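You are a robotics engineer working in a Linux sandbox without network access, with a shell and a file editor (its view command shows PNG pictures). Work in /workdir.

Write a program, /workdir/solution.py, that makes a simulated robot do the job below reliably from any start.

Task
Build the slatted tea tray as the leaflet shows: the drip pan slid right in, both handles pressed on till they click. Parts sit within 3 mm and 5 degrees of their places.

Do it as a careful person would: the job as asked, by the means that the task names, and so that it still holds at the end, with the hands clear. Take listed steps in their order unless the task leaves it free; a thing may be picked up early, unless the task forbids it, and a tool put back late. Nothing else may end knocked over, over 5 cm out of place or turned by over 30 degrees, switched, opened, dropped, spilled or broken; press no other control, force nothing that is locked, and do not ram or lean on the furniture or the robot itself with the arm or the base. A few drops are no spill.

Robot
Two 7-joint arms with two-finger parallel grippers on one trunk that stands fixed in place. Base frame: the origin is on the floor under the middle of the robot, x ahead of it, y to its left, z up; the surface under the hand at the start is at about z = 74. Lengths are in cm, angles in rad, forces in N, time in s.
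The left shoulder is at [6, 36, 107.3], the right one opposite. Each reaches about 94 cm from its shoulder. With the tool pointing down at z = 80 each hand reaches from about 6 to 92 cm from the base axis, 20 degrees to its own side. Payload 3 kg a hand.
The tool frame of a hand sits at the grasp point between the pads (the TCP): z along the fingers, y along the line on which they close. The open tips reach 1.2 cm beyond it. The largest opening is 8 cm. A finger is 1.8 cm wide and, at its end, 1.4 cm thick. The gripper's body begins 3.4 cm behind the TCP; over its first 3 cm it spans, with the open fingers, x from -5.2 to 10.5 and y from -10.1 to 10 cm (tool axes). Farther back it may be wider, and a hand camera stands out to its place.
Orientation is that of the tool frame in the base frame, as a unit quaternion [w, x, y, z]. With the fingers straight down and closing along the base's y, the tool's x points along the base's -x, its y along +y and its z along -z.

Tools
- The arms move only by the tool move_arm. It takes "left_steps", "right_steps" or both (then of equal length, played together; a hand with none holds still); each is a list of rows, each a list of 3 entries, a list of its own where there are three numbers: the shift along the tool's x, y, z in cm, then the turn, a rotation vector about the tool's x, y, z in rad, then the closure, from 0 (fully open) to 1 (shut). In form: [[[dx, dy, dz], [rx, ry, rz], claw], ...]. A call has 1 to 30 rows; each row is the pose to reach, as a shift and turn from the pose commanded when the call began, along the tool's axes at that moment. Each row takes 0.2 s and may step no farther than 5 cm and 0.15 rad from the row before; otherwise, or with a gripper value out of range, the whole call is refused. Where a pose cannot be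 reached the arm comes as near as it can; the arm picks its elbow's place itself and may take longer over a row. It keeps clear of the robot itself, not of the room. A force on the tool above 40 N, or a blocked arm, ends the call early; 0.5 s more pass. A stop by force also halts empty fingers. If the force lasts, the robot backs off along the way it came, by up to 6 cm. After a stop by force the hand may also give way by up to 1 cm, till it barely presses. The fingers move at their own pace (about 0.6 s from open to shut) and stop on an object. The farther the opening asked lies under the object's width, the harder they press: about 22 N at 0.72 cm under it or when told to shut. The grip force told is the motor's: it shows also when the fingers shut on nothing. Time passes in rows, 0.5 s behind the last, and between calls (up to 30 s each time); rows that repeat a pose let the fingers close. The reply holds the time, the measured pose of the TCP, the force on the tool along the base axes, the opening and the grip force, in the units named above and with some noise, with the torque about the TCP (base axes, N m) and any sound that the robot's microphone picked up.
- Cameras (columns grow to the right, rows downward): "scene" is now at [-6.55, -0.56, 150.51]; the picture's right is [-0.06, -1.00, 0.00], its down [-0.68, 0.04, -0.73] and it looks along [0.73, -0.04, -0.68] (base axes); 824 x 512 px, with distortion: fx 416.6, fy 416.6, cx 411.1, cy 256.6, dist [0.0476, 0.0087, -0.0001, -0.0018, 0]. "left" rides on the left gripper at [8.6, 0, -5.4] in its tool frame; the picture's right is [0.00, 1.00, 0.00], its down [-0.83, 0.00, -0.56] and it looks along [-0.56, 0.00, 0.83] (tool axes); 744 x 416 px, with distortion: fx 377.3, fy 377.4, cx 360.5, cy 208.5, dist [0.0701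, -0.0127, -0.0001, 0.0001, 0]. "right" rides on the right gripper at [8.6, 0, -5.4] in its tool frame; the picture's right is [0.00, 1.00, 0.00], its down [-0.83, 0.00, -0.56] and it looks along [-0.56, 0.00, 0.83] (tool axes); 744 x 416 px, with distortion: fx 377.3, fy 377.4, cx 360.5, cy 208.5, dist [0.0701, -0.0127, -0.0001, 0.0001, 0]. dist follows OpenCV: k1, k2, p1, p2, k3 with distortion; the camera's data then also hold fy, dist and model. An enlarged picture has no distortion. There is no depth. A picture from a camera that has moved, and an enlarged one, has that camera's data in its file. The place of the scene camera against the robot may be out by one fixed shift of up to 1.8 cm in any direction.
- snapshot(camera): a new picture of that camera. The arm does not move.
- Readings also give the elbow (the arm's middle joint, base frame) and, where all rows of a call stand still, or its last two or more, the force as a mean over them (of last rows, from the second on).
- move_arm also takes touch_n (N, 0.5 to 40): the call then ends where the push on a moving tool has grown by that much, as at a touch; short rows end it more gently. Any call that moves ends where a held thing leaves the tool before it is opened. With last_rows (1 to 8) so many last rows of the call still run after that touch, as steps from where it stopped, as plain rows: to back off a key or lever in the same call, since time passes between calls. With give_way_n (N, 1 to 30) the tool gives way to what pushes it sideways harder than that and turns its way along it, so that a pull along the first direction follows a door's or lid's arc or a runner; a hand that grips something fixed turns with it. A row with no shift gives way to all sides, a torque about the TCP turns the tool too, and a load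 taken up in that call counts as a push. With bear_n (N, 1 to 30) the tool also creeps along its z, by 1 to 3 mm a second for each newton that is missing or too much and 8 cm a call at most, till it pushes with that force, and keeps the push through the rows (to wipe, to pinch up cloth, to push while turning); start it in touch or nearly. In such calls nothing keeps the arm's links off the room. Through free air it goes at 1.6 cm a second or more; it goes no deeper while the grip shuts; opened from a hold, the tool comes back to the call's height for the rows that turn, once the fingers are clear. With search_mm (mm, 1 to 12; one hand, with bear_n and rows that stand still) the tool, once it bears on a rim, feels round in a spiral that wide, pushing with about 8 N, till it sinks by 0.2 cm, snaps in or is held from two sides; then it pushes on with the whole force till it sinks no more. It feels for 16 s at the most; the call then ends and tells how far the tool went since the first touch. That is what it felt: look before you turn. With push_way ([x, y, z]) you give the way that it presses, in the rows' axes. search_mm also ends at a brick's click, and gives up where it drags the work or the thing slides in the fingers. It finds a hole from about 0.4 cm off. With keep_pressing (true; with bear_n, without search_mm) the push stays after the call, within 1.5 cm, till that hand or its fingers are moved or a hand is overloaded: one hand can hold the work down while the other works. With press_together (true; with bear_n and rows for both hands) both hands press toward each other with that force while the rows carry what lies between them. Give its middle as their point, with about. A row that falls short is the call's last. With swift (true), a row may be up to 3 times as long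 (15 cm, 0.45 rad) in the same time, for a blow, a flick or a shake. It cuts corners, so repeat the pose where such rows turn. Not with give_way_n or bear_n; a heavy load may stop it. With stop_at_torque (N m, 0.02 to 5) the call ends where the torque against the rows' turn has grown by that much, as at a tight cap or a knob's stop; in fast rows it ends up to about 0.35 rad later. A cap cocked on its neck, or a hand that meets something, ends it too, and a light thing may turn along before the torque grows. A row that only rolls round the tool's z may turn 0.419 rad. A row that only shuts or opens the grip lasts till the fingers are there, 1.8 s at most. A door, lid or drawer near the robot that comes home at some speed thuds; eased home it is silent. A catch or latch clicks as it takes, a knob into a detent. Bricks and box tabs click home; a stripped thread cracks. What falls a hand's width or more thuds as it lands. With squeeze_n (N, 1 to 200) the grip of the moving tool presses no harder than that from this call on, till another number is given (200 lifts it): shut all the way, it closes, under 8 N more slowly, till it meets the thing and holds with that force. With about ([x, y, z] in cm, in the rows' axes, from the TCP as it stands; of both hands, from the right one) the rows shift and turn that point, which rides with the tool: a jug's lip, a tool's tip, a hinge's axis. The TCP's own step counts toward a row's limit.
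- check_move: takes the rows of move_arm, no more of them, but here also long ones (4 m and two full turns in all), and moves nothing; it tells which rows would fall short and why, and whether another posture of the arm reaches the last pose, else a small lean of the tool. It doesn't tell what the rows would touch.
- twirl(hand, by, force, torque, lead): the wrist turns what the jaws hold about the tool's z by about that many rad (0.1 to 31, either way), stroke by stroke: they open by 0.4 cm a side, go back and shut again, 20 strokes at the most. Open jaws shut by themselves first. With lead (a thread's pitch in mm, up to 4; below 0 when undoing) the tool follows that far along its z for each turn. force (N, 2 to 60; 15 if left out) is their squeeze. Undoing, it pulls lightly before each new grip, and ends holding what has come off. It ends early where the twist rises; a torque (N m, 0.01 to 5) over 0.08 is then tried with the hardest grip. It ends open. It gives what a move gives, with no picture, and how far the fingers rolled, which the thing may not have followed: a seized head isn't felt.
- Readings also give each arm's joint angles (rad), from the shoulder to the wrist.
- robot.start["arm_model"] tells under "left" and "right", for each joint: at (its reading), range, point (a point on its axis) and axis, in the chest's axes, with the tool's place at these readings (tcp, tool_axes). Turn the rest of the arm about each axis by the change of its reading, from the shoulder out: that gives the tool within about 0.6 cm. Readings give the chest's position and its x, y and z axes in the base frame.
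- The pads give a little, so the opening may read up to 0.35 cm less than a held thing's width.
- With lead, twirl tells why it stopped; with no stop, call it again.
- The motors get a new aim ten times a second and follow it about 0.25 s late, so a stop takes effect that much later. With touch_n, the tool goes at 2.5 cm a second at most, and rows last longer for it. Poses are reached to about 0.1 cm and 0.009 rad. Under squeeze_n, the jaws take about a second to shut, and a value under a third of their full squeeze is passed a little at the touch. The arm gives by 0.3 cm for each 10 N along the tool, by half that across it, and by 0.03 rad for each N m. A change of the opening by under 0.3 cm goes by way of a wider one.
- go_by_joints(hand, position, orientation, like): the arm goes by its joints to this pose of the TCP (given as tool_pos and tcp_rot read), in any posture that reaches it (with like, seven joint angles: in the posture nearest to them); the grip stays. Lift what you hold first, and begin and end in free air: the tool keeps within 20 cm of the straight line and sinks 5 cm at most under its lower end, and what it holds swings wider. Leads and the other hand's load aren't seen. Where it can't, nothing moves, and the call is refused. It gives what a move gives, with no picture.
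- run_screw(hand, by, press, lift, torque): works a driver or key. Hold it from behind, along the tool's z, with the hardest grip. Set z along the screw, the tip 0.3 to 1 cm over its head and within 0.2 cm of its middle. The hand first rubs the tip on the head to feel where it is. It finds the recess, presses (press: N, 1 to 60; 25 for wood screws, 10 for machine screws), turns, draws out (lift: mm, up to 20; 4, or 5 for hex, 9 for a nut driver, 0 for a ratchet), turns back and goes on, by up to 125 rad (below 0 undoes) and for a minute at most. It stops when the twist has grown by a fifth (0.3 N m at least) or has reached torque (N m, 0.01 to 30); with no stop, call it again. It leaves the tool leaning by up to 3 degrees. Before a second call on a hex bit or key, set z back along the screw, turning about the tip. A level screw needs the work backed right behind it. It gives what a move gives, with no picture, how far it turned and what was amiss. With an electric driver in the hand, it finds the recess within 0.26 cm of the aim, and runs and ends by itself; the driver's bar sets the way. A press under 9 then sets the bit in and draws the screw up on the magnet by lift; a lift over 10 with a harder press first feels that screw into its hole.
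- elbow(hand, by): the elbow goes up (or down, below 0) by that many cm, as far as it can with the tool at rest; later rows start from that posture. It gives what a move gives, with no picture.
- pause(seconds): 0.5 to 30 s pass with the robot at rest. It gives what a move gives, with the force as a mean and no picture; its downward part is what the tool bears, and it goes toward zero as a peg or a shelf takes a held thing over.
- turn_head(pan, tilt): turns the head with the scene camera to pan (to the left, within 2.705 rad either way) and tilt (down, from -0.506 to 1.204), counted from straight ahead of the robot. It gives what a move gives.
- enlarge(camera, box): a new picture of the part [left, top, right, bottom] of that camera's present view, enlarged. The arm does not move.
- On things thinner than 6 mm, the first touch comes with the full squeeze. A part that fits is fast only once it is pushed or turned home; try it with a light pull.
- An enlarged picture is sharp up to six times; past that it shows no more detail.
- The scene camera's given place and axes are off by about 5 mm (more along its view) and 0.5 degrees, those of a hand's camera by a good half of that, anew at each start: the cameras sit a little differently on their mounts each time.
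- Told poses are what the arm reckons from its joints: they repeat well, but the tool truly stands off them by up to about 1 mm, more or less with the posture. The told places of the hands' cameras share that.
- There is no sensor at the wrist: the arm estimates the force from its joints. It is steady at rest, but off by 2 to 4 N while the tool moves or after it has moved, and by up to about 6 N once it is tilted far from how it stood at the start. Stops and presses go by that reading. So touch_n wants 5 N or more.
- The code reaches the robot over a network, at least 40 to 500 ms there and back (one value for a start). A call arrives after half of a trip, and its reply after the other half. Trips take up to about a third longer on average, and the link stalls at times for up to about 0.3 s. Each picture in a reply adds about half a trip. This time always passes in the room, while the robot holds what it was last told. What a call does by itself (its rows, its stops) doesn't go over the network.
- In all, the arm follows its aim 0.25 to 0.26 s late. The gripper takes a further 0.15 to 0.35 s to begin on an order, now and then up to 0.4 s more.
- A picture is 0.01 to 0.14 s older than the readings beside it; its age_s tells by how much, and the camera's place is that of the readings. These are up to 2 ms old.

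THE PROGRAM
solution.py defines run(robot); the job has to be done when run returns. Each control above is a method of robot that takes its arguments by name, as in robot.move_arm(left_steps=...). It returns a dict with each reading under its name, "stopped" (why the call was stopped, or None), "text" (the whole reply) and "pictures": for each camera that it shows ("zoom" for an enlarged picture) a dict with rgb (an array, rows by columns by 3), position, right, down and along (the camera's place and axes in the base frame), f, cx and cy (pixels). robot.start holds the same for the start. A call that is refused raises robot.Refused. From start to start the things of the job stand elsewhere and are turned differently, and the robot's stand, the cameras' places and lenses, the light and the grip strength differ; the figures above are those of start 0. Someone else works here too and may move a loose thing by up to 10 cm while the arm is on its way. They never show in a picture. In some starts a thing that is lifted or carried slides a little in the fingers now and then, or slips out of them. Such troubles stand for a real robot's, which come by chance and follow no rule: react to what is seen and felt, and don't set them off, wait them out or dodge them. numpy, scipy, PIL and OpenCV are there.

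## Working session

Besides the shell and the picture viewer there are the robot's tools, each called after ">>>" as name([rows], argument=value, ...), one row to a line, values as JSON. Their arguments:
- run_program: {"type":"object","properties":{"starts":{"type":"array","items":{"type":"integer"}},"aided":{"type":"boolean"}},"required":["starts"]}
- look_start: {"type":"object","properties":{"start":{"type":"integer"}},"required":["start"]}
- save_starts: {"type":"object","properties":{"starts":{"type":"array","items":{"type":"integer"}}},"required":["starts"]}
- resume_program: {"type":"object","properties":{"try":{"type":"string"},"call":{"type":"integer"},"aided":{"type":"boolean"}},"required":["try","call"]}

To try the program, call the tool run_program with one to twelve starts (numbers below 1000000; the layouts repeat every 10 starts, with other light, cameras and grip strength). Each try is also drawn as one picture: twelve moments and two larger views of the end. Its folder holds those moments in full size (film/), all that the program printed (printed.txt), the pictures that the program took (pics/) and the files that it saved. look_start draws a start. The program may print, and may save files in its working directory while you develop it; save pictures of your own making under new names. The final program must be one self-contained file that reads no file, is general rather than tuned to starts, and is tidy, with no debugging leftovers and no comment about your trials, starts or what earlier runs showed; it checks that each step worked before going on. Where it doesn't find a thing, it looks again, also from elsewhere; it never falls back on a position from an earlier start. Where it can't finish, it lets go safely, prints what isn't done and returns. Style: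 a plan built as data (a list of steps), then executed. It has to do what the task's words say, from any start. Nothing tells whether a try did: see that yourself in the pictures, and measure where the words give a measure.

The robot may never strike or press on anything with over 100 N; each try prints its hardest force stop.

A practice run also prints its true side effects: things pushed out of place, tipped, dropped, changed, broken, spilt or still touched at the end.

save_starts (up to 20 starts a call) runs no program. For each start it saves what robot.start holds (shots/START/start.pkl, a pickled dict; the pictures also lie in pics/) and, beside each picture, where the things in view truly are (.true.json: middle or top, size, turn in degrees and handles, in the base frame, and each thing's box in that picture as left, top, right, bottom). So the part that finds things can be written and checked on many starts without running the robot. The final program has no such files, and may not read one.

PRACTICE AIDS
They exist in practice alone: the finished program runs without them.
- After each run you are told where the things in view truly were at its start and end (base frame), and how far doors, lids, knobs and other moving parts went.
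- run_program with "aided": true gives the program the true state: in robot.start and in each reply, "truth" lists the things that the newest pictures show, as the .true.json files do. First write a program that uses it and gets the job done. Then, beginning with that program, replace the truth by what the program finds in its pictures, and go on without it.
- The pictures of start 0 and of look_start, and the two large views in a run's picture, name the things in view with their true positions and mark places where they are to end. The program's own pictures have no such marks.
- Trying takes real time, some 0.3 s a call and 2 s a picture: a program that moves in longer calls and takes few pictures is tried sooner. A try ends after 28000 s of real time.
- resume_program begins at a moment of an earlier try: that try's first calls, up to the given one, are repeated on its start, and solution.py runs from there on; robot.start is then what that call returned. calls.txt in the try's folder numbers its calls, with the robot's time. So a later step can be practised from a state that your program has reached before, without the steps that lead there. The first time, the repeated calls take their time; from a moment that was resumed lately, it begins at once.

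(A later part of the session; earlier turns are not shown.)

```bash
cd /workdir && cat src/d_table.py
```

```text
# ---------------------------------------------------------------- where to grip and where to put things

@dataclass(eq=False)
class Grip:
    """A way to hold a part: the hand's pose in the part's axes, as it comes to it and as it holds it."""
    taking: np.ndarray
    held: np.ndarray
    width: float
    opening: float
    cost: float


def grips_at(spot, width, opening, cost=0.0, pitches=(0,), rolls=(0,)):
    """Grips with the fingertips at the spot, either way round, upright or leaning."""
    return [Grip(spot @ rigid(yaw=yaw, pitch=pitch, roll=roll) @ rigid(z=TIP),
                 spot @ rigid(yaw=yaw, pitch=pitch) @ rigid(z=TIP),
                 width, opening, cost + abs(pitch) / 20 + abs(roll) / 15)
            for yaw in (0, 180) for pitch in pitches for roll in rolls]


def bar_grips(tips, width, offsets=(), pitches=(0,), cost=0.0, rolls=(0, -9, 9)):
    return [grip for x in (0.0, *offsets, *np.negative(offsets))
            for grip in grips_at(rigid(x=x, z=tips), width, 2.6, cost + abs(x) / 5, pitches, rolls)]


PAN_SEAT = rigid(y=-8.6, z=FLOOR_TOP)
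PAN_START = rigid(y=-16.6) @ PAN_SEAT
KNOB_SIDE, SLAT_TIPS, FRAME_TOLL = 2.2, 1.15, 1.2
LEANS = 0, -10, 10, -18, 18, 26, 33
HOOKS = (0, 0), (0, -15), (90, 0), (-90, 0), (180, 26), (180, 38), (180, 48)     # a hand's yaw from outward, and pitch
PANEL_GRIPS = [grip for x in (-KNOB_SIDE, KNOB_SIDE) for grip in grips_at(rigid(x=x, z=0.6), 1.2, 2.6)]
PINCHES = [grip for x in (-KNOB_SIDE, KNOB_SIDE) for grip in grips_at(rigid(x, -8.0, 1.9), 2.4, 4.2)]
BACK_WALL, FRONT_WALL = (grips_at(rigid(y=y, z=3.25), 1.2, 3.2) for y in (7.4, -7.4))
FITTING_GRIPS = {
    "pan": [grip for grip in PANEL_GRIPS if inv(grip.held)[X, 3] < 0],
    "bearer": bar_grips(0.65, 1.3),
    "dark slat": bar_grips(SLAT_TIPS, 1.3, rolls=(0,)),
    "pale slat": bar_grips(SLAT_TIPS, 1.3, rolls=(0,)),
    "handle": bar_grips(1.7, 1.4),
}
SLAT_GRIPS = (bar_grips(0.35, 1.3, (2.0,), cost=-0.2) + bar_grips(0.7, 1.3, (2.0, 4.0, 5.5), LEANS)
              + bar_grips(0.95, 1.3, (2.0, 4.0, 5.5), cost=1.5))
SHIFTING_GRIPS = {
    "pan": PANEL_GRIPS + [grip for spot in (rigid(y=15.15), rigid(7.8, 6.0, yaw=90), rigid(-7.8, 6.0, yaw=90))
                          for grip in grips_at(raised(spot, 0.45), 0.3, 2.4, 1.0)],
    "bearer": bar_grips(0.65, 1.3, (2.8, 5.6), LEANS) + bar_grips(1.0, 1.3, (2.8, 5.6), cost=1.5),
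    "dark slat": SLAT_GRIPS,
    "pale slat": SLAT_GRIPS,
    "handle": bar_grips(1.7, 1.4, (), LEANS),
}


@functools.cache
def shifting_grips(kind, roll):
    if not roll:
        return SHIFTING_GRIPS[kind]
    shape = SHAPES[kind].rolled(roll)
    if kind == "handle":
        near, far = shape.coloured[0, :, Y]
        return grips_at(rigid(y=(near + far) / 2, z=0.3), far - near, far - near + 0.7, pitches=(0, -18, 18))
    width = np.ptp(shape.bounds[:, Y])
    return [grip for x in (0.0, -2.8, 2.8, -5.5, 5.5)
            for grip in grips_at(rigid(x=x, z=0.5), width, width + 1.1, 0.5 * (abs(x) < 5), LEANS)]


def stray_grips(part):
    """Wide grips, deep or shallow, for a part whose pose is known only roughly."""
    if part.kind == "pan":
        return [grip for x in (-KNOB_SIDE, KNOB_SIDE) for grip in grips_at(rigid(x=x, z=1.0), 1.2, 3.2)]
    bar = part.shape.coloured[0]
    slant, reach = numbers(part.pose)[PITCH], 0.0 if part.kind == "handle" else bar[1, X] - 1.2
    return [grip for x in np.unique(np.linspace(-reach, reach, 9))
            for z, opening, roll in itertools.product((0.3, 0.65, 1.0), (3.6, 2.7), (0, -15, 15))
            for grip in grips_at(rigid(x, bar[:, Y].mean(), bar[0, Z] + z), 1.7, opening,
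                                 abs(x) / 3 + 2 * z + 3.6 - opening, {0, -18, 18, slant / 2, -slant / 2}, (roll,))]


@dataclass
class Move:
    """One part carried from where it lies to a new place on the table."""
    part: Part
    goal: np.ndarray
    arm: Arm = None
    grip: Grip = None
    cost: float = np.inf


class Table:
    """What lies where, as last seen."""

    def __init__(self, ground, top, leaflet, frame, fitted, loose):
        self.ground, self.top, self.leaflet = ground, top, ndimage.binary_dilation(leaflet, iterations=9)
        self.frame, self.fitted, self.loose = frame, fitted, loose
        self.front = np.median(ground.x[top.argmax(0), 0][top.any(0)])
        self.unknown, self._heights = ground.other_wood([frame, *fitted, *loose]), {}

    def update(self, frame, fitted):
        """Take note of a part that has been fitted since the table was seen."""
        self.frame, self.fitted, self._heights = frame, fitted, {}

    def heights(self, without=None):
        """A map of the z that a hand has to stay above, were that part not there."""
        if without not in self._heights:
            gone = [without, *(self.fitted if without is self.frame else ())]
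            card = 2.5 * ndimage.distance_transform_edt(self.leaflet) * self.ground.STEP
            heights = self.ground.level + card - 40.0 * (self.ground.x < self.front - 0.7)
            for part in (part for part in [self.frame, *self.fitted, *self.loose] if part not in gone):
                for block in part.shape.boxes:
                    points = carry(part.pose, corners(block + [[-0.25, -0.25, 0], [0.25, 0.25, 0]]))
                    heights = np.maximum(heights, points[:, Z].max() * self.ground.cells(hull(points)))
            self._heights[without] = heights
        return self._heights[without]

    def clearance(self, points, without=None):
        return (points[..., Z] - self.ground.under(self.heights(without), points)).min(-1)

    def has_room(self, hands, opening, part=None):
        return self.clearance(carry(hands, hand_points(opening)), part) > 0.15

    def usable(self, arm, part, grips):
        """The grips by which the arm can take the part as it lies, best first."""
        hands = ((grip, part.pose @ grip.taking) for grip in sorted(grips, key=lambda grip: grip.cost))
        return [grip for grip, hand in hands if arm.manages(hand) and self.has_room(hand, grip.opening, part)]

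    def places(self, step, turn, x=None):
        """Poses all over the part of the table that the hands reach."""
        x, y, yaw = np.mgrid[x or slice(55, 86, step), -52:30:step, 0:360:turn].reshape(3, -1)
        return stack_of(np.c_[x, y, np.full(len(x), self.ground.level), 0 * x, 0 * x, yaw])

    def over(self, low, high, step):
        """Points in a box over the table at which a stray part could be."""
        points = np.mgrid[tuple(slice(a, b, step) for a, b in zip(low, high))].reshape(3, -1).T
        return points[self.ground.under(self.top & ~self.leaflet, points)]

    def gaps(self, part, keep_free=False):
        """A map of how far the nearest other thing is."""
        taken = (self.heights(part) > self.ground.level) | self.unknown | keep_free
        return ndimage.distance_transform_edt(~taken) * self.ground.STEP

    def best_move(self, part, goals, costs, arms, grips):
        """The cheapest way to take the part to one of the goals with one grip."""
        best, order = Move(part, None), np.argsort(costs)
        goals, costs = goals[order], costs[order]
        for arm in arms:
            for grip in self.usable(arm, part, grips):
                hands = goals[costs + grip.cost < best.cost] @ grip.held
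                body = carry(hands, corners(hand_boxes(0.0)[-1]))
                managed = np.flatnonzero(arm.manages(hands, 1.2) & (self.clearance(body, part) > 0))[:300]
                for k in managed[self.has_room(hands[managed], grip.opening, part)][:1]:
                    best = Move(part, goals[k], arm, grip, costs[k] + grip.cost)
        return best

    def quarter_turn(self, part, arm):
        """A move that rolls a tipped part back by a quarter turn. The hand ends level, so beyond the table's edge."""
        after = Part(part.kind, None, part.roll - 90).shape
        places = self.places(1.5, 15.0, slice(self.front + 2.0, self.front + 6.1, 0.5))
        gap = self.ground.under(self.gaps(part), carry(places, underside(after.bounds, 1.5))).min(1)
        goals = raised(places, 0.25) @ rigid(roll=12.0) @ after.upright @ inv(part.shape.upright)
        facing = -(goals[:, :3, Z] * arm.outward(goals)).sum(1)
        costs = (0.6 * np.maximum(3.0 - gap, 0) - 0.4 * np.minimum(places[:, X, 3] - self.front, 4.0) - 2.0 * facing
                 + 0.03 * np.abs(places[:, Y, 3] + 10.0))
        fits = (gap > 1.0) & (facing > 0.4) & (np.abs(places[:, Y, 3] + 10.0) < 26.0)
        return self.best_move(part, goals[fits], costs[fits], [arm], shifting_grips(part.kind, part.roll))

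    def hooks(self, part, arms):
        """Ways to draw the part inward: an arm, its pose with the fingertips behind the near edge, and the way."""
        low, high = part.shape.body
        for (yaw, pitch), share, arm in itertools.product(HOOKS, (0.0, -0.35, 0.35), arms):
            start = (low + high)[:2] / 2 + (share * (high - low)[X], 0.0)
            spot = part.pose @ rigid(*start, max(0.45, high[Z] - 2.2) + np.sin(np.radians(abs(pitch))))
            way = np.r_[(66.0, 15.0 * arm.outer) - spot[:2, 3], 0.0]
            way /= np.linalg.norm(way)
            own = (way @ part.pose[:3, :3])[:2] + 1e-9
            edge = np.min((np.where(own > 0, high[:2], low[:2]) - start) / own)
            hand = rigid(*(spot[:3, 3] + (edge - 3.3) * way), pitch=pitch, yaw=arm.bearing(spot) + yaw) @ rigid(z=TIP)
            if arm.manages(hand, 0.3) and self.has_room(hand, 0.0, part):
                yield arm, hand, way

    def free_place(self, part, arms, keep_free=False, grips=None):
        """A move of the part to free ground, if possible where the first of the arms can grip it for fitting."""
        gaps, inland = self.gaps(part, keep_free), ndimage.distance_transform_edt(self.top) * self.ground.STEP
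        goals = self.places(1.5, 15.0)
        goals = goals[(self.ground.under(np.minimum(gaps, inland), goals[:, :3, 3]) > 2.4)
                      & ((apart(goals, part.pose) > 2.0) | (turn_between(goals, part.pose) > 20.0))]
        points = carry(goals, underside(part.shape.bounds, 1.5))
        gap, edge = (self.ground.under(cells, points).min(1) for cells in (gaps, inland))
        fits = (gap > 1.2) & (edge > 1.0)
        goals, gap, edge = goals[fits], gap[fits], edge[fits]
        handy = np.zeros(len(goals), bool)
        wanted = shifting_grips(part.kind, part.roll) if part.roll else FITTING_GRIPS[part.kind]
        for grip in (grip for grip in wanted if not grip.cost):
            managed = arms[0].manages(goals @ grip.held, 2.2) & ~handy
            handy[managed] = self.has_room(goals[managed] @ grip.held, grip.opening + 1.0, part)
        costs = (0.02 * apart(goals, part.pose) + 0.004 * turn_between(goals, part.pose) + by_the_door(goals)
                 + 0.6 * np.maximum(3.8 - gap, 0) + 0.3 * np.maximum(4.0 - edge, 0)
                 + ~handy * (5.0 + 0.2 * np.maximum(5.0 - arms[0].slack(goals), 0)))
        return self.best_move(part, goals, costs, arms, grips or shifting_grips(part.kind, part.roll))

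    def frame_site(self, arms, grips, room, costs_at):
        """Where the frame should stand: its move there, and the loose parts that lie in its room.

        room: boxes in the frame's axes that have to be free; costs_at(poses, strict) rates each
        pose for the work that is to be done there.
        """
        marks = np.zeros(self.top.shape, int)
        for bit, part in enumerate(self.loose):
            marks |= self.ground.cells(part.outline()) * (1 << bit)
        sound = ndimage.binary_erosion(self.top, iterations=8) & ~self.leaflet
        pan = sum(1 << bit for bit, part in enumerate(self.loose) if part.kind == "pan")
        tolls = [1.5 if any(self.usable(arm, part, shifting_grips(part.kind, part.roll)) for arm in arms) else 20.0
                 for part in self.loose]

        def rate(poses, strict):
            costs = costs_at(poses, strict)
            poses, costs = poses[np.isfinite(costs)], costs[np.isfinite(costs)]
            grown = 0.8 * strict * np.array([[-1, -1, 0], [1, 1, 0]])
            under = [carry(poses, underside(block + grown, 1.2)) for block in room]
            met = [np.bitwise_or.reduce(self.ground.under(marks, points), axis=1) for points in under]
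            costs = costs + np.where(self.ground.under(sound, under[0]).all(1) & (met[0] & pan == 0), 0, np.inf)
            met = np.bitwise_or.reduce(met) & ~pan
            blockers = met[:, None] >> np.arange(len(self.loose)) & 1
            return poses, costs + blockers @ tolls, blockers

        _, staying, blockers = rate(self.frame.pose[None], False)
        move = Move(self.frame, self.frame.pose, cost=min(staying, default=np.inf))
        if grips and move.cost > FRAME_TOLL:
            poses, costs, in_the_way = rate(self.places(1.5, 10.0), True)
            costs += FRAME_TOLL + 0.01 * apart(poses, self.frame.pose) + 0.002 * turn_between(poses, self.frame.pose)
            other = self.best_move(self.frame, poses, costs, arms[:1], grips)
            if other.cost < move.cost:
                move, blockers = other, in_the_way[(poses == other.goal).all((1, 2))]
        return move, [part for row in blockers[:1] for part, met in zip(self.loose, row) if met]


def by_the_door(hands):
    """A cost for work far to the right, where the forearm comes close to the door post."""
    return 0.15 * np.maximum(-38.0 - hands[..., Y, 3], 0.0)
```

```bash
cd /workdir && sed -n 1,330p src/e_job.py
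```

```text
# ---------------------------------------------------------------- the job

FRAME_ROOM = box(-11.3, 11.3, -8.7, 8.7, 0, 0)
FINGER_ROOM = box(-13.6, 13.6, -13.0, 11.0, 0, 0)
PAN_ROOM = box(-9.4, 9.4, -28.5, -8.0, 0, 0)
DOOR_MARGIN = 13.7      # how far the hands keep from the table's right end
ATTEMPTS = 7


@dataclass(eq=False)
class Step:
    name: str
    kind: str
    seat: np.ndarray        # the part's place, in the frame's axes
    method: object


class Job:
    def __init__(self, robot, plan):
        self.link, self.plan, self.done = Link(robot), plan, []
        self.right, self.left = Arm(self.link, "right", Arm.ELBOW_IN), Arm(self.link, "left", Arm.ELBOW_OUT)
        self.arms = [self.right, self.left]
        self.level, self.scene_shift = 74.0, None
        self.frame = self.table = self.top = self.leaflet = self.zoom = None
        self.load = self.tipped = self.doubted = self.checked = None

    @property
    def pending(self):
        return [step for step in self.plan if step not in self.done]

    @property
    def fitted(self):
        return [Part(step.kind, self.frame.pose @ step.seat) for step in self.done]

    def travel(self, arm, goal):
        for other in self.arms:
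            if other is not arm:
                other.rest(self.level + TRAVEL_HEIGHT)
        arm.travel(goal, self.level + TRAVEL_HEIGHT)

    # -- looking

    def scene(self, pan=-0.13):
        """The whole table, seen by the head camera with the arms out of the way."""
        for arm in self.arms:
            arm.rest(self.level + TRAVEL_HEIGHT)
        if self.zoom is None:
            self.link.call("turn_head", pan=pan, tilt=0.72)
            wide = View(self.link.call("snapshot", camera="scene")["pictures"]["scene"])
            spots = wide.pixels(corners(box(50, 104, -62, 38, self.level, self.level)))
            self.zoom = np.r_[spots.min(0).clip(0), np.minimum(spots.max(0), wide.size - 1)].astype(int).tolist()
        picture = self.link.call("enlarge", camera="scene", box=self.zoom)["pictures"]["zoom"]
        return Ground(View(picture, shift=self.scene_shift or (0.0, 0.0, 0.0)), self.level)

    def viewpoint(self, arm, target, twist, distance):
        """A pose from which the arm's camera looks at the target."""
        yaw = arm.bearing(target) - arm.outer * twist
        aim = rigid(*target[:3, 3], yaw=yaw) @ rigid(8.6 - 0.56 * distance, 0, 0.83 * distance - 5.4)
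        return arm.within_reach(aim, 2.5)

    def look_at(self, arm, target, twist, distance):
        self.travel(arm, self.viewpoint(arm, target, twist, distance))
        return arm.look()

    def find_frame(self, ground):
        """The frame as the head camera shows it, or else as the hand cameras do from high up."""
        elsewhere = (Ground(self.look_at(arm, rigid(78.0, 18.0 * arm.outer, self.level), 0.0, 42.0), self.level)
                     for arm in self.arms)
        for ground in itertools.chain([ground], elsewhere):
            fits = [either_way(ground.view, Part("frame", pose), 3.0, rise=2.5) for pose in guess_frame(ground)]
            for frame, like in sorted(fits, key=lambda fit: -fit[1].score):
                if like.fit > 0.55:
                    return frame.at(at_height(frame.pose, self.level))
        raise Trouble("the frame is not to be seen")

    def get_bearings(self):
        """Find the frame, and learn from it the table's height and how the cameras sit."""
        ground, arm = self.scene(), self.right
        rough = self.find_frame(ground)
        views = [self.look_at(arm, raised(rough.pose, 3.0), 0.0, 30.0)]
        frame, like = either_way(views[0], rough, 4.0, rise=1.0)
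        if like.fit < 0.5:
            raise Trouble("the frame is no longer where it was")
        self.level = self.touch_frame(frame.at(at_height(frame.pose, self.level)))
        arm.set_opening(WIDEST)
        across = wrap(2 * (arm.twist(frame.pose) + 90.0)) / 2
        views += [self.look_at(arm, raised(frame.pose, 3.0), twist, 25.0) for twist in (-80.0, across, 80.0, 160.0)]
        frame = slot_side([ground.view, *views], frame)
        self.frame = frame = self.learn_mount(arm, views, frame.at(at_height(frame.pose, self.level)))
        self.learn_mount(self.left, [self.look_at(self.left, raised(frame.pose, 3.0), twist, 28.0)
                                     for twist in (-70.0, 0.0, 70.0)], frame)
        ground = self.scene()
        rough, like = fit_lying(ground.view, frame, 4.0, turn=3.0, rise=3.0)
        shifted = rigid(*(frame.pose - rough.pose)[:3, 3]) @ ground.view.pose
        if like.fit < 0.55 or np.linalg.norm(frame.pose - rough.pose) > 4.0:
            raise Trouble("the head camera and the hand camera do not agree")
        values = adjust([ground.view], frame.shape, lambda view, v: inv(rigid(*v) @ shifted) @ frame.pose,
                        [1.5, 1.0, 1.5], reaches=(5, 4, 3, 2, 2))
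        self.scene_shift = tuple(values + (shifted - ground.view.told)[:3, 3])

    @staticmethod
    def learn_mount(arm, views, frame):
        mount, frame = calibrate(views, frame)
        for view in views:
            view.pose = view.told @ mount
        if any(like.count > 200 and like.edges < 0.55 for like in (likeness(v, frame.shape, frame.pose) for v in views)):
            raise Trouble(f"the {arm.side} camera's views of the frame do not agree")
        arm.mount = mount
        return frame

    def touch_frame(self, frame):
        """The table's height, felt with the fingertips on the nearest wall of the frame."""
        arm = self.right
        spots = [frame.pose @ rigid(x, y, WALL_TOP + TIP, yaw=yaw) for x in (-6.0, 0.0, 6.0) for y in (-7.4, 7.4)
                 for yaw in (0, 180)]
        spots += [frame.pose @ rigid(x, y, WALL_TOP + TIP, yaw=yaw) for x in (-9.9, 9.9) for y in (-6.6, 6.6)
                  for yaw in (90, 270)]
        spot = max(spots, key=lambda pose: min(arm.slack(pose), 4.0) - 0.01 * abs(arm.twist(pose)))
        height = self.tap(spot, 6.0, 1.0) if arm.manages(spot) else spot[Z, 3]
        if height is None:
            raise Trouble("the fingertips did not meet the frame")
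        return height - TIP - WALL_TOP

    def tap(self, spot, force, depth):
        """Bring the shut fingertips down on a spot; gives the TCP's height where they met that force, if they did."""
        arm = self.right
        arm.set_opening(0.0)
        self.travel(arm, raised(spot, 1.6))
        height = arm.pose[Z, 3] if arm.feel(raised(spot, -depth), pace=0.15, touch_n=force) else None
        arm.move(raised(spot, 3.0))
        return height

    def locate_frame(self, view, within, extra=()):
        blockers = [*extra, *(part.solid() for part in self.fitted)]
        frame, like = fit_lying(view, self.frame, within, blockers, turn=3.0 * within)
        if like.edges < 0.55:
            raise Trouble("the frame is not where it was")
        self.frame = frame

    def survey(self):
        """See afresh where the frame and the loose parts lie."""
        ground = self.scene()
        try:
            self.locate_frame(ground.view, 1.5)
        except Trouble:
            pose = self.find_frame(ground).pose
            self.frame = Part("frame", pose @ rigid(yaw=180 * (turn_between(pose, self.frame.pose) > 90)))
            self.locate_frame(ground.view, 2.0)
        loose = find_loose(ground, collections.Counter(step.kind for step in self.pending), [self.frame, *self.fitted])
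        if self.tipped:
            loose = [self.tipped if part.kind == self.tipped.kind and apart(part.pose, self.tipped.pose) < 2.5 else part
                     for part in loose]
        if self.doubted:
            loose = [part for part in loose if part.kind != self.doubted.kind or apart(part.pose, self.doubted.pose) > 1.5]
            self.doubted = None
        if self.top is None:
            self.top, self.leaflet = ground.top_and_leaflet([self.frame, *loose])
            self.right.door = self.left.door = ground.y[self.top].min() + DOOR_MARGIN
        self.table = Table(ground, self.top, self.leaflet, self.frame, self.fitted, loose)

    def missing(self):
        """The kinds of the parts that are neither fitted nor seen on the table."""
        return collections.Counter(s.kind for s in self.pending) - collections.Counter(p.kind for p in self.table.loose)

    # -- picking up and putting down

    def pick(self, arm, part, grip):
        """Take the part after a last look at it."""
        self.approach(arm, part, grip)
        self.doubted = part
        others = [other.solid() for other in [self.frame, *self.fitted] if part.kind != "frame"]
        seen, like = any_side_up(arm.look(), part, others)
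        if like.fit < (0.5 if part.kind == "frame" else 0.6):
            raise Trouble(f"the {part.kind} is no longer where it was")
        turn = turn_between(seen.pose, part.pose)
        if turn > 90 and seen.shape.period == 180:
            seen, turn = seen.at(seen.pose @ rigid(yaw=180)), 180 - turn
        if seen.roll != part.roll or turn > 90:
            self.tipped, self.doubted = seen, None
            raise Trouble(f"the {part.kind} lies on another face than it seemed to")
        self.grasp(arm, seen, grip)
        self.load = Move(part, seen.pose, arm, grip)

    def approach(self, arm, part, grip):
        arm.set_opening(grip.opening)
        self.travel(arm, arm.within_reach(raised(part.pose @ grip.taking, 7.5)))

    def grasp(self, arm, part, grip, doubt=0.0):
        goal = part.pose @ grip.taking
        arm.move(raised(goal, 2.6))
        arm.move(goal, pace=0.6, touch_n=10.0)
        arm.shut_on(grip.width, doubt)
        self.load = self.tipped = self.doubted = None

    def convey(self, arm, part, grip, goal):
        """Carry the held part to the goal, no higher than it takes to pass over what lies on the way."""
        start, end = arm.aim, goal @ grip.held
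        rise = (end - start)[Z, 3]
        points = np.r_[hand_points(2.0), carry(inv(grip.held), underside(
            part.shape.bounds + [[-0.5, -0.5, 0], [0.5, 0.5, 0]], 0.9))]
        middle, routes = inv(grip.held) @ rigid(*part.shape.bounds.mean(0)), []
        for bow, pivot in itertools.product((0.0, 4.0, 8.0, 12.0), (middle, np.eye(4))):
            way = np.array([start, *arm.line(start, raised(end, -rise), 2.0, pivot, bow)])
            lifts = ndimage.maximum_filter1d(1.2 - self.table.clearance(carry(way, points), part), 3).clip(min(rise, 0))
            lifts[-1] = max(lifts[-1], rise)
            routes.append((lifts.max() + 0.4 * bow, way, lifts))
        _, way, lifts = min(routes, key=lambda route: route[0])
        rows = np.arange(len(way))
        way = [raised(pose, lift) for pose, lift in zip(way, (lifts - 2.0 * np.abs(rows[:, None] - rows)).max(1))]
        arm.arrive(end, arm.play(arm.line(start, way[0], 1.2) + way[1:] + arm.line(way[-1], end, 1.2)))

    def put_down(self, move, drop=1.0):
        """Carry the held part to its place, lower it by drop, and draw the fingers off it."""
        arm, goal = move.arm, move.goal @ move.grip.held
        self.convey(arm, move.part, move.grip, raised(move.goal, drop))
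        arm.feel(goal, pace=0.3, touch_n=10.0)
        arm.open(move.grip.opening)

    def shift(self, move):
        print(f"moving the {move.part.kind} with the {move.arm.side} hand")
        self.pick(move.arm, move.part, move.grip)
        self.put_down(move)
        if move.part.kind == "frame":
            self.frame = Part("frame", move.goal)
        self.survey()

    def set_upright(self, move):
        print(f"rolling the {move.part.kind} back")
        arm = move.arm
        self.pick(arm, move.part, move.grip)
        self.put_down(move, 11.0)
        arm.move(rigid(*(4.0 * arm.aim[:2, Z])) @ arm.aim, pace=0.6)
        arm.travel(arm.ready, arm.ready[Z, 3])
        self.survey()

    def let_go(self):
        """Put what is held on the table, or else lower it where it is, and lift the hands clear."""
        for arm in self.arms:
            if arm.held_width and self.load:
                back, self.load = self.load, None
                fresh = back if back.part.kind in ("frame", "pan") else self.table.free_place(back.part, [arm], grips=[back.grip])
                with contextlib.suppress(Trouble):
                    self.put_down(fresh if fresh.grip else back)
                if arm.held_width:
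                    arm.feel(at_height(arm.aim, self.level + 2.0), touch_n=8.0)
            if not arm.resting:
                arm.open(min(arm.width + 0.8, WIDEST))
                arm.feel(arm.aim @ rigid(z=4.0), pace=1.0)

    def rake(self, parts):
        """Draw a part that no grip can take inward, with the fingertips behind its near edge."""
        for part in parts:
            for arm, hook, way in self.table.hooks(part, self.arms):
                print(f"drawing the {part.kind} nearer with the {arm.side} hand")
                arm.set_opening(0.0)
                self.travel(arm, arm.within_reach(raised(hook, 4.0)))
                arm.feel(hook, pace=0.3, touch_n=6.0)
                arm.feel(rigid(*(7.5 * way)) @ arm.aim, pace=0.6, touch_n=15.0)
                arm.feel(rigid(*(-0.6 * way)) @ arm.aim @ rigid(z=2.5), pace=1.0)
                return self.survey()
        raise Trouble(f"the {parts[0].kind} cannot be moved from where it lies")

    def set_aside(self, parts, keep_free=False):
        """Take whichever of the parts is easiest to move to free ground."""
        move = min((self.table.free_place(part, self.arms, keep_free) for part in parts), key=lambda move: move.cost)
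        if move.grip:
            self.shift(move)
        else:
            self.rake(parts)

    def fetch(self, kind):
        """A part of this kind that lies upright and handy for the right hand, and the grips for it."""
        for _ in range(6):
            parts = sorted((part for part in self.table.loose if part.kind == kind),
                           key=lambda part: apart(part.pose, self.frame.pose))
            if not parts:
                raise Trouble(f"no {kind} is to be seen")
            for part in (part for part in parts if not part.roll):
                if grips := self.table.usable(self.right, part, FITTING_GRIPS[kind]):
                    return part, grips
            turns = [self.table.quarter_turn(part, self.right) for part in parts if part.roll]
            if turns and (turn := min(turns, key=lambda move: move.cost)).grip:
                self.set_upright(turn)
            elif any(part.kind == "handle" and part.roll == 180 for part in parts):
                self.rake([part for part in parts if part.roll == 180])
            else:
                self.set_aside(parts)
        raise Trouble(f"no {kind} could be brought within reach")

    def stand_frame(self, room, costs_at):
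        """Bring the frame to where the next work on it can be done, and clear its room."""
        for _ in range(8):
            grips = {0: BACK_WALL + FRONT_WALL, 1: BACK_WALL + PINCHES}.get(len(self.done), [])
            move, blockers = self.table.frame_site(self.arms, grips, room, costs_at)
            if blockers:
                outlines = (hull(carry(move.goal, corners(block))) for block in room)
                self.set_aside(blockers, np.any([self.table.ground.cells(o) for o in outlines], axis=0))
            elif move.grip:
                self.shift(move)
            elif np.isfinite(move.cost):
                return self.recheck()
            else:
                self.rake([self.table.frame])
        raise Trouble("the frame could not be brought to its place")

    def sliding_costs(self, poses, strict):
        arm, slack = self.right, 2.5 if strict else 1.2
        pans = [part for part in self.table.loose if part.kind == "pan"]
        grips = [grip for pan in pans for grip in self.table.usable(arm, pan, FITTING_GRIPS["pan"])] or PANEL_GRIPS
        fine = np.any([arm.manages(poses @ PAN_START @ grip.held, slack) & arm.manages(poses @ PAN_SEAT @ grip.held, slack)
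                       for grip in grips], axis=0)
        fine &= self.table.ground.under(self.top, (poses @ PAN_START @ rigid(y=3.0))[:, :3, 3])
        return np.where(fine, by_the_door(poses @ PAN_START), np.inf)

    def laying_costs(self, poses, strict):
        seats = np.array([poses @ step.seat @ rigid(z=2.0) for step in self.plan if step.kind != "pan"])
        slack = self.right.slack(seats).min(0)
        between_hands = 0.3 * np.maximum(poses[:, Y, 3] + 21.0, 0.0)
        costs = by_the_door(seats).max(0) + between_hands + 0.15 * np.maximum(5.0 - slack, 0.0)
        leeway = np.maximum(*(self.right.leeway(seats @ rigid(yaw=yaw)) for yaw in (0, 180))).min(0)
        return np.where(np.minimum(slack, leeway - 2.0) > (2.5 if strict else 1.2), costs, np.inf)

    # -- fitting

    def bring(self, step, above):
        """Fetch the step's part and hold it at the pose above (in its seat's axes).

        Gives its seat, turned the way that the part is held, and the hand's pose in the part's axes.
```

```bash
cd /workdir && sed -n 331,650p src/e_job.py
```

```text
        """
        arm = self.right
        part, grips = self.fetch(step.kind)
        ways = [(grip, step.seat @ rigid(yaw=yaw)) for grip in grips
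                for yaw in (0, 180) if yaw == 0 or part.kind != "pan"]
        ways = [(grip, seat) for grip, seat in ways if arm.manages(self.frame.pose @ seat @ above @ grip.held)]
        if not ways:
            raise Trouble(f"the {part.kind} cannot be turned the way that it has to go in")
        grip, seat = min(ways, key=lambda way: way[0].cost + 0.003 * (
            abs(arm.twist(part.pose @ way[0].held) - 30) + 2 * abs(arm.twist(self.frame.pose @ way[1] @ way[0].held) - 20)))
        self.pick(arm, part, grip)
        self.table.loose.remove(part)
        # A part that is taken with a leaning hand rides up on its lower edge as the fingers square it.
        held = at_height(grip.held, arm.pose[Z, 3] - self.level - abs(arm.pose[Z, Y]) * grip.width / 2)
        if part.kind != "pan" and held[X, X] < 0:
            seat, held = seat @ rigid(yaw=180), rigid(yaw=180) @ held
        goal = self.frame.pose @ seat @ above @ held
        self.convey(arm, part, grip, goal @ rigid(0.8, 0.0, 1.0) @ inv(grip.held))
        views = [arm.look()]
        arm.move(goal)
        views.append(arm.look())
        slide, merit = fit_held(views, part.shape, arm.pose @ inv(held),
                                part.shape.bounds[1, Z] + TIP - held[Z, 3] - 0.2)
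        print("moving: held", slide, merit, held[Z, 3] - grip.held[Z, 3])
        if merit < 0.6 or (np.abs(slide[[X, Z, PITCH]]) > (1.1, 0.35, 2.5)).any():
            raise Trouble(f"the {part.kind} has slid in the fingers")
        if part.kind != "pan":
            pose = refine(views[-1], part.shape, arm.pose @ inv(held) @ rigid(*slide[:Z], yaw=slide[YAW]),
                          {X: 0.1, Y: 0.1, YAW: 0.3}, reaches=(5, 3, 2))
            self.locate_frame(views[-1], 0.8, [(pose, part.shape.boxes)])
            held = inv(pose) @ arm.pose
            print("moving: now", numbers(held))
        return self.frame.pose @ seat, held

    def slide_in(self, step):
        arm = self.right
        for pan in [part for part in self.table.loose if part.kind == "pan" and part.overlaps(self.frame)]:
            x, y, _, _, _, yaw = numbers(inv(self.frame.pose @ step.seat) @ pan.pose)
            if abs(x) < 1.0 and abs(yaw) < 10.0 and y > -4.0:
                return self.pinch_home()
            if abs(x) < 4.0 and abs(yaw) < 30.0 and y < 0.0:
                self.draw_out(pan, y + 17.5)
        self.fetch("pan")
        self.stand_frame([FRAME_ROOM, PAN_ROOM], self.sliding_costs)
        self.view_slot(1.0)
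        seat, held = self.bring(step, rigid(y=-16.0, z=1.5))
        self.load = None

        def at(y, z):
            return seat @ rigid(y=y, z=z) @ held

        arm.move(at(-15.2, -0.1), at(-13.2, 0.4), at(-12.0, 0.15), pace=0.3, touch_n=12.0)
        arm.move(at(-3.6, 0.1), pace=0.6, touch_n=12.0)
        arm.open(2.6)
        self.pinch_home()

    def draw_out(self, pan, way):
        """Pull a pan that has stuck in the slot straight back."""
        arm = self.right
        for grip in self.table.usable(arm, pan, PANEL_GRIPS)[:1]:
            self.pick(arm, pan, grip)
            self.load = None
            arm.feel(rigid(*(-way * pan.pose[:3, Y])) @ raised(arm.aim, 0.5), pace=0.6, touch_n=15.0)
            arm.open(grip.opening)
            self.survey()

    def view_slot(self, within):
        view = self.look_at(self.right, self.frame.pose @ rigid(y=-4.0, z=3.0), 0.0, 24.0)
        self.locate_frame(view, within)
        return view

    def pinch_home(self):
        """Squeeze the pan's front against the frame's wall, which takes it right in."""
        arm = self.right
        self.view_slot(2.0)
        pinch = max((self.frame.pose @ grip.held for grip in PINCHES),
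                    key=lambda pose: min(arm.slack(pose), 4.0) - 0.02 * abs(arm.twist(pose)))
        wide = rigid(*(-1.9 * self.frame.pose[:3, Y])) @ pinch
        arm.set_opening(WIDEST)
        self.travel(arm, raised(wide, 4.5))
        arm.move(wide, pinch, pace=0.6, touch_n=12.0)
        arm.shut_on(2.4)
        arm.open(4.2)

    def lower_in(self, step):
        """A bearer goes in by one corner first, which finds the pocket's end and side for it."""
        arm = self.right
        self.stand_frame([FRAME_ROOM, FINGER_ROOM], self.laying_costs)
        seat, held = self.bring(step, rigid(x=-4.0, z=7.0))
        rim, side = WALL_TOP - POCKET_FLOOR, np.sign(arm.outward(seat) @ seat[:3, Y])

        def at(x, y, z, roll, pitch):
            corner = tilted((-9.69, -0.65 * side, 0), roll=roll * side, pitch=pitch)
            return seat @ rigid(x, y * side, rim + z) @ corner @ held

        arm.move(at(0.2, 0.25, 4.4, 0, 0), at(0.2, 0.25, 1.6, 15, -2.5), at(0.2, 0.25, 0.5, 15, -2.5), pace=1.0)
        arm.move(at(0.2, 0.25, -0.28, 15, -2.5), at(-0.16, 0.25, -0.28, 15, -2.5), at(-0.16, 0.25, -0.28, 15, 0),
                 at(-0.16, -0.15, -0.32, 15, 0), at(-0.16, -0.22, -0.4, 0, 0), pace=0.15)
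        arm.feel(at(-0.14, -0.2, -rim - 0.1, 0, 0), pace=0.3, touch_n=8.0)
        arm.open(2.2)

    def lay_in(self, step):
        """A slat is held by its very top, so that the fingers have room to open once it is felt to be in its notches."""
        arm = self.right
        self.stand_frame([FRAME_ROOM, FINGER_ROOM], self.laying_costs)
        seat, held = self.bring(step, rigid(x=-1.0, z=5.5))
        inward = np.sign((self.frame.pose - seat)[:3, 3] @ seat[:3, Y])
        clear = SLAT_HEIGHT + 0.08 + TIP - held[Z, 3]

        def at(x, y, z, pitch=0.0):
            return seat @ rigid(x, y * inward, z) @ tilted((-6.7, 0, 0), pitch=pitch) @ held

        arm.move(at(0.28, 0, 3.6, -3.5), at(0.28, 0, 2.1, -3.5), pace=1.0)
        arm.move(at(0.28, 0, 1.2, -3.5), at(-0.14, 0, 1.2, -3.5), at(-0.14, 0, 1.05), pace=0.15)
        for y in (0.0, 0.16, -0.16, 0.0, 0.3, -0.3):
            arm.move(at(-0.06, y, 1.05), pace=0.15)
            arm.feel(at(-0.06, y, 0.3), pace=0.12, touch_n=6.0)
            print("moving: peck", y, numbers(inv(at(0, 0, 0)) @ arm.pose), clear)
            if (arm.pose - at(0, 0, 0.56))[Z, 3] < 0:
                arm.move(at(-0.06, y, clear), pace=0.15)
                return arm.open(1.65)
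            arm.move(at(-0.06, y, 1.05), pace=0.3)
        raise Trouble("it does not go into its notches")

    def press_on(self, step):
        """A handle is felt onto its dowels and pressed till it clicks."""
        arm = self.right
        self.stand_frame([FRAME_ROOM, FINGER_ROOM], self.laying_costs)
        seat, held = self.bring(step, rigid(x=-1.0, z=4.5))
        arm.move(raised(seat, 2.5) @ held, raised(seat, 1.4) @ held, pace=0.6)
        snaps = self.link.snaps
        arm.play([arm.aim], bear_n=20.0, search_mm=4.0)
        if self.link.snaps == snaps and np.linalg.norm((arm.pose - seat @ held)[:3, 3]) > 0.45:
            raise Trouble("it has missed its dowels")
        arm.open(2.6)

    def over(self, step, z, x=0.0):
        """The right hand's pose with its fingertips at that point over the step's seat."""
        hands = (self.frame.pose @ step.seat @ rigid(x, 0.0, z + TIP, yaw=yaw) for yaw in (0, 180))
        return min(hands, key=lambda hand: abs(self.right.twist(hand) - 30))

    def settle(self, step):
        """Help a part that is all but in place: press a handle down, or stand a leaning slat up so that it drops in."""
        arm = self.right
        if step.kind == "handle":
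            self.tap(self.over(step, HANDLE_HEIGHT), 22.0, 1.2)
        else:
            hand = self.over(step, SLAT_HEIGHT + 0.1)
            arm.set_opening(3.2)
            self.travel(arm, raised(hand, 2.5))
            arm.move(hand, pace=0.3, touch_n=8.0)
            arm.open(0.0)
            arm.open(arm.width + 0.45)
        if not self.sits(step):
            raise Trouble(f"the {step.name} does not settle")
        self.tick_off(step)

    def click_home(self, step):
        """Press with the fingertips on handles that sit in place, till each of them has been heard to hold."""
        handles = [other for other in (step, *self.done) if other.kind == "handle"]
        for handle, x in itertools.product(handles, (0.0, -1.5, 1.5)):
            if self.link.snaps - self.link.pops < len(handles):
                self.tap(self.over(handle, HANDLE_HEIGHT, x), 22.0, 1.2)
        if self.link.snaps - self.link.pops < len(handles):
            raise Trouble("it has not clicked home")

    def offset(self, view, step):
        """How far a view shows the step's part from its seat, and how well it shows it."""
        seat, shape = self.frame.pose @ step.seat, SHAPES[step.kind]
        others = [part.solid() for part in [self.frame, *self.fitted] if not np.allclose(part.pose, seat)]
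        pose = refine(view, shape, seat, {X: 0.2, Y: 0.1, Z: 0.2, PITCH: 1.0, YAW: 0.7}, others)
        return numbers(inv(seat) @ pose), likeness(view, shape, pose, others)

    def sits(self, step):
        """Whether a picture, taken from the side, shows the step's part in its seat."""
        arm, seat = self.right, self.frame.pose @ step.seat
        side = np.sign((self.frame.pose - seat)[:3, 3] @ seat[:3, Y]) * (-1 if step.kind == "pan" else 1)
        along = arm.aim if apart(arm.aim, seat) < 3.0 and not arm.resting else self.over(step, 0.0)
        twist = arm.twist(along)
        if along is arm.aim:
            arm.move(raised(arm.aim, 4.0))
        arm.set_opening(WIDEST)
        view = self.look_at(arm, seat @ rigid(y=7.0 * side, z=1.0), twist, 22.0)
        self.locate_frame(view, 1.0, [(seat, SHAPES[step.kind].boxes)])
        off, like = self.offset(view, step)
        print("moving:", step.name, off.round(2), round(float(like.edges), 2))
        return max(like.edges, like.fit) > 0.62 and np.abs(off[:ROLL]).max() < 0.27 and np.abs(off[ROLL:]).max() < 2.5

    def recheck(self):
        """If the frame has been moved or meddled with since the last step, see that all is still in place in it."""
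        pose = self.frame.pose
        if self.checked is None or apart(pose, self.checked) > 2.0 or turn_between(pose, self.checked) > 6.0:
            for step in self.done:
                if not self.sits(step):
                    self.done.remove(step)
                    raise Trouble(f"the {step.name} has come out of its place")
            self.checked = self.frame.pose

    def tick_off(self, step):
        self.click_home(step)
        self.done.append(step)
        if self.checked is not None or len(self.done) == 1:
            self.checked = self.frame.pose
        self.table.update(self.frame, self.fitted)

    # -- parts that have gone astray

    def pan_in_slot(self):
        view = self.view_slot(2.0)
        fits = [fit_lying(view, Part("pan", self.frame.pose @ rigid(y=-out) @ PAN_SEAT), 1.6, [self.frame.solid()])
                for out in (0.0, 3.0, 6.0, 9.0)]
        pan, like = max(fits, key=lambda fit: fit[1].score)
        return [pan] if like.score > 0.6 else []

    def hunt(self, kind):
        """Look from several sides where the head camera shows unexplained wood, and where it cannot see."""
        table, colour, known = self.table, SHAPES[kind].colour, [self.frame, *self.fitted, *self.table.loose]
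        scene = Clues(table.ground.view, colour, known, self.level)
        spots = table.over((*Ground.LOW, self.level + 1.0), (*Ground.HIGH, self.level + 7.5), 0.6)
        spots = spots[scene.at(spots) > 0.8]
        places = [self.frame.pose[:3, 3] + (x, 0.0, 3.0) for x in (0.0, 12.0)]
        if len(spots) > 30:
            places.insert(0, spots[np.argmax(spatial.KDTree(spots).query_ball_point(spots, 6.0, return_length=True))])
        for place in places:
            arm = self.left if place[Y] > 8.0 else self.right
            arm.set_opening(WIDEST)
            views = [self.look_at(arm, rigid(*place), twist, 26.0) for twist in (-75.0, 0.0, 75.0, 150.0)]
            clues = [scene, *(Clues(view, colour, known, self.level) for view in views)]
            spots = table.over((*place[:2] - 15.0, self.level + 0.6), (*place[:2] + 15.0, self.level + 11.0), 0.5)
            stray, merit = find_stray(clues, kind, spots)
            print("moving: stray", place, stray and (stray.roll, numbers(stray.pose)), merit)
            if merit > 0.3:
                ways = [stray.pose @ rigid(yaw=yaw) for yaw in ((0, 180) if kind == "pan" else (0,))]
                return stray.at(max(ways, key=lambda pose: sum(likeness(v, stray.shape, pose).edges for v in views)))
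        return None

    def retrieve(self, kind):
        """Find a part that the head camera does not make out, and lay it in the open."""
        if kind == "pan" and (pans := self.pan_in_slot()):
            self.table.loose += pans
        elif stray := self.hunt(kind):
            for step in (step for step in self.pending if step.kind == kind and kind not in ("pan", "bearer")):
                off = numbers(inv(self.frame.pose @ step.seat) @ stray.pose)
                if not stray.roll and (np.abs([*off[:YAW], wrap(2 * off[YAW]) / 2]) < (0.5, 0.45, 1.1, 1, 6, 5)).all():
                    return self.settle(step)
            print(f"taking up the stray {kind}")
            move = self.table.free_place(stray, self.arms, grips=stray_grips(stray))
            if stray.overlaps(self.frame):
                self.checked = None
            if not move.grip:
                self.rake([stray])
                raise Trouble(f"the stray {kind} could not be gripped where it lay")
            self.approach(move.arm, stray, move.grip)
            self.grasp(move.arm, stray, move.grip, doubt=0.7)
            self.put_down(move)
            self.survey()

    def take_stock(self, step):
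        """With the hands free, see where everything lies, and go after the parts that are missing."""
        self.let_go()
        if self.scene_shift is None:
            self.get_bearings()
        self.survey()
        if step.kind in self.missing() and self.sits(step):
            self.tick_off(step)
        for kind in SHAPES:
            for _ in range(self.missing()[kind]):
                if kind in self.missing():
                    self.retrieve(kind)

    def execute(self):
        """Work through the plan. After a trouble, take stock and go on with the first step that is not done."""
        troubles, afresh = collections.Counter(), True
        while self.pending and troubles[step := self.pending[0]] < ATTEMPTS:
            try:
                if afresh:
                    self.take_stock(step)
                if step in self.pending:
                    step.method(self, step)
                    if not self.sits(step):
                        raise Trouble("it does not sit in its place")
                    self.tick_off(step)
                afresh = False
            except Trouble as trouble:
                print(f"{step.name}: {trouble}")
                troubles[step] += 1
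                afresh = True

    def finish(self):
        """Leave the hands clear, and tell what is not done."""
        with contextlib.suppress(Trouble):
            if any(arm.held_width for arm in self.arms):
                self.let_go()
            for arm in self.arms:
                arm.rest(self.level + TRAVEL_HEIGHT)
        print("Not done: " + ", ".join(step.name for step in self.pending) if self.pending else "The tray is built.")


SLAT_LEVEL = POCKET_FLOOR + NOTCH_FLOOR
PLAN = [
    Step("drip pan", "pan", PAN_SEAT, Job.slide_in),
    Step("back bearer", "bearer", rigid(y=BEARER_Y, z=POCKET_FLOOR), Job.lower_in),
    Step("front bearer", "bearer", rigid(y=-BEARER_Y, z=POCKET_FLOOR), Job.lower_in),
    *(Step(f"{kind} in notch {k + 1}", kind, rigid(x=NOTCH_X[k], z=SLAT_LEVEL, yaw=90), Job.lay_in)
      for kind, notches in (("dark slat", (0, 2, 4)), ("pale slat", (1, 3, 5))) for k in notches),
    Step("left handle", "handle", rigid(x=-DOWEL_X, z=WALL_TOP, yaw=90), Job.press_on),
    Step("right handle", "handle", rigid(x=DOWEL_X, z=WALL_TOP, yaw=90), Job.press_on),
]


def run(robot):
    job = Job(robot, PLAN)
    try:
        job.execute()
    finally:
        job.finish()
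```

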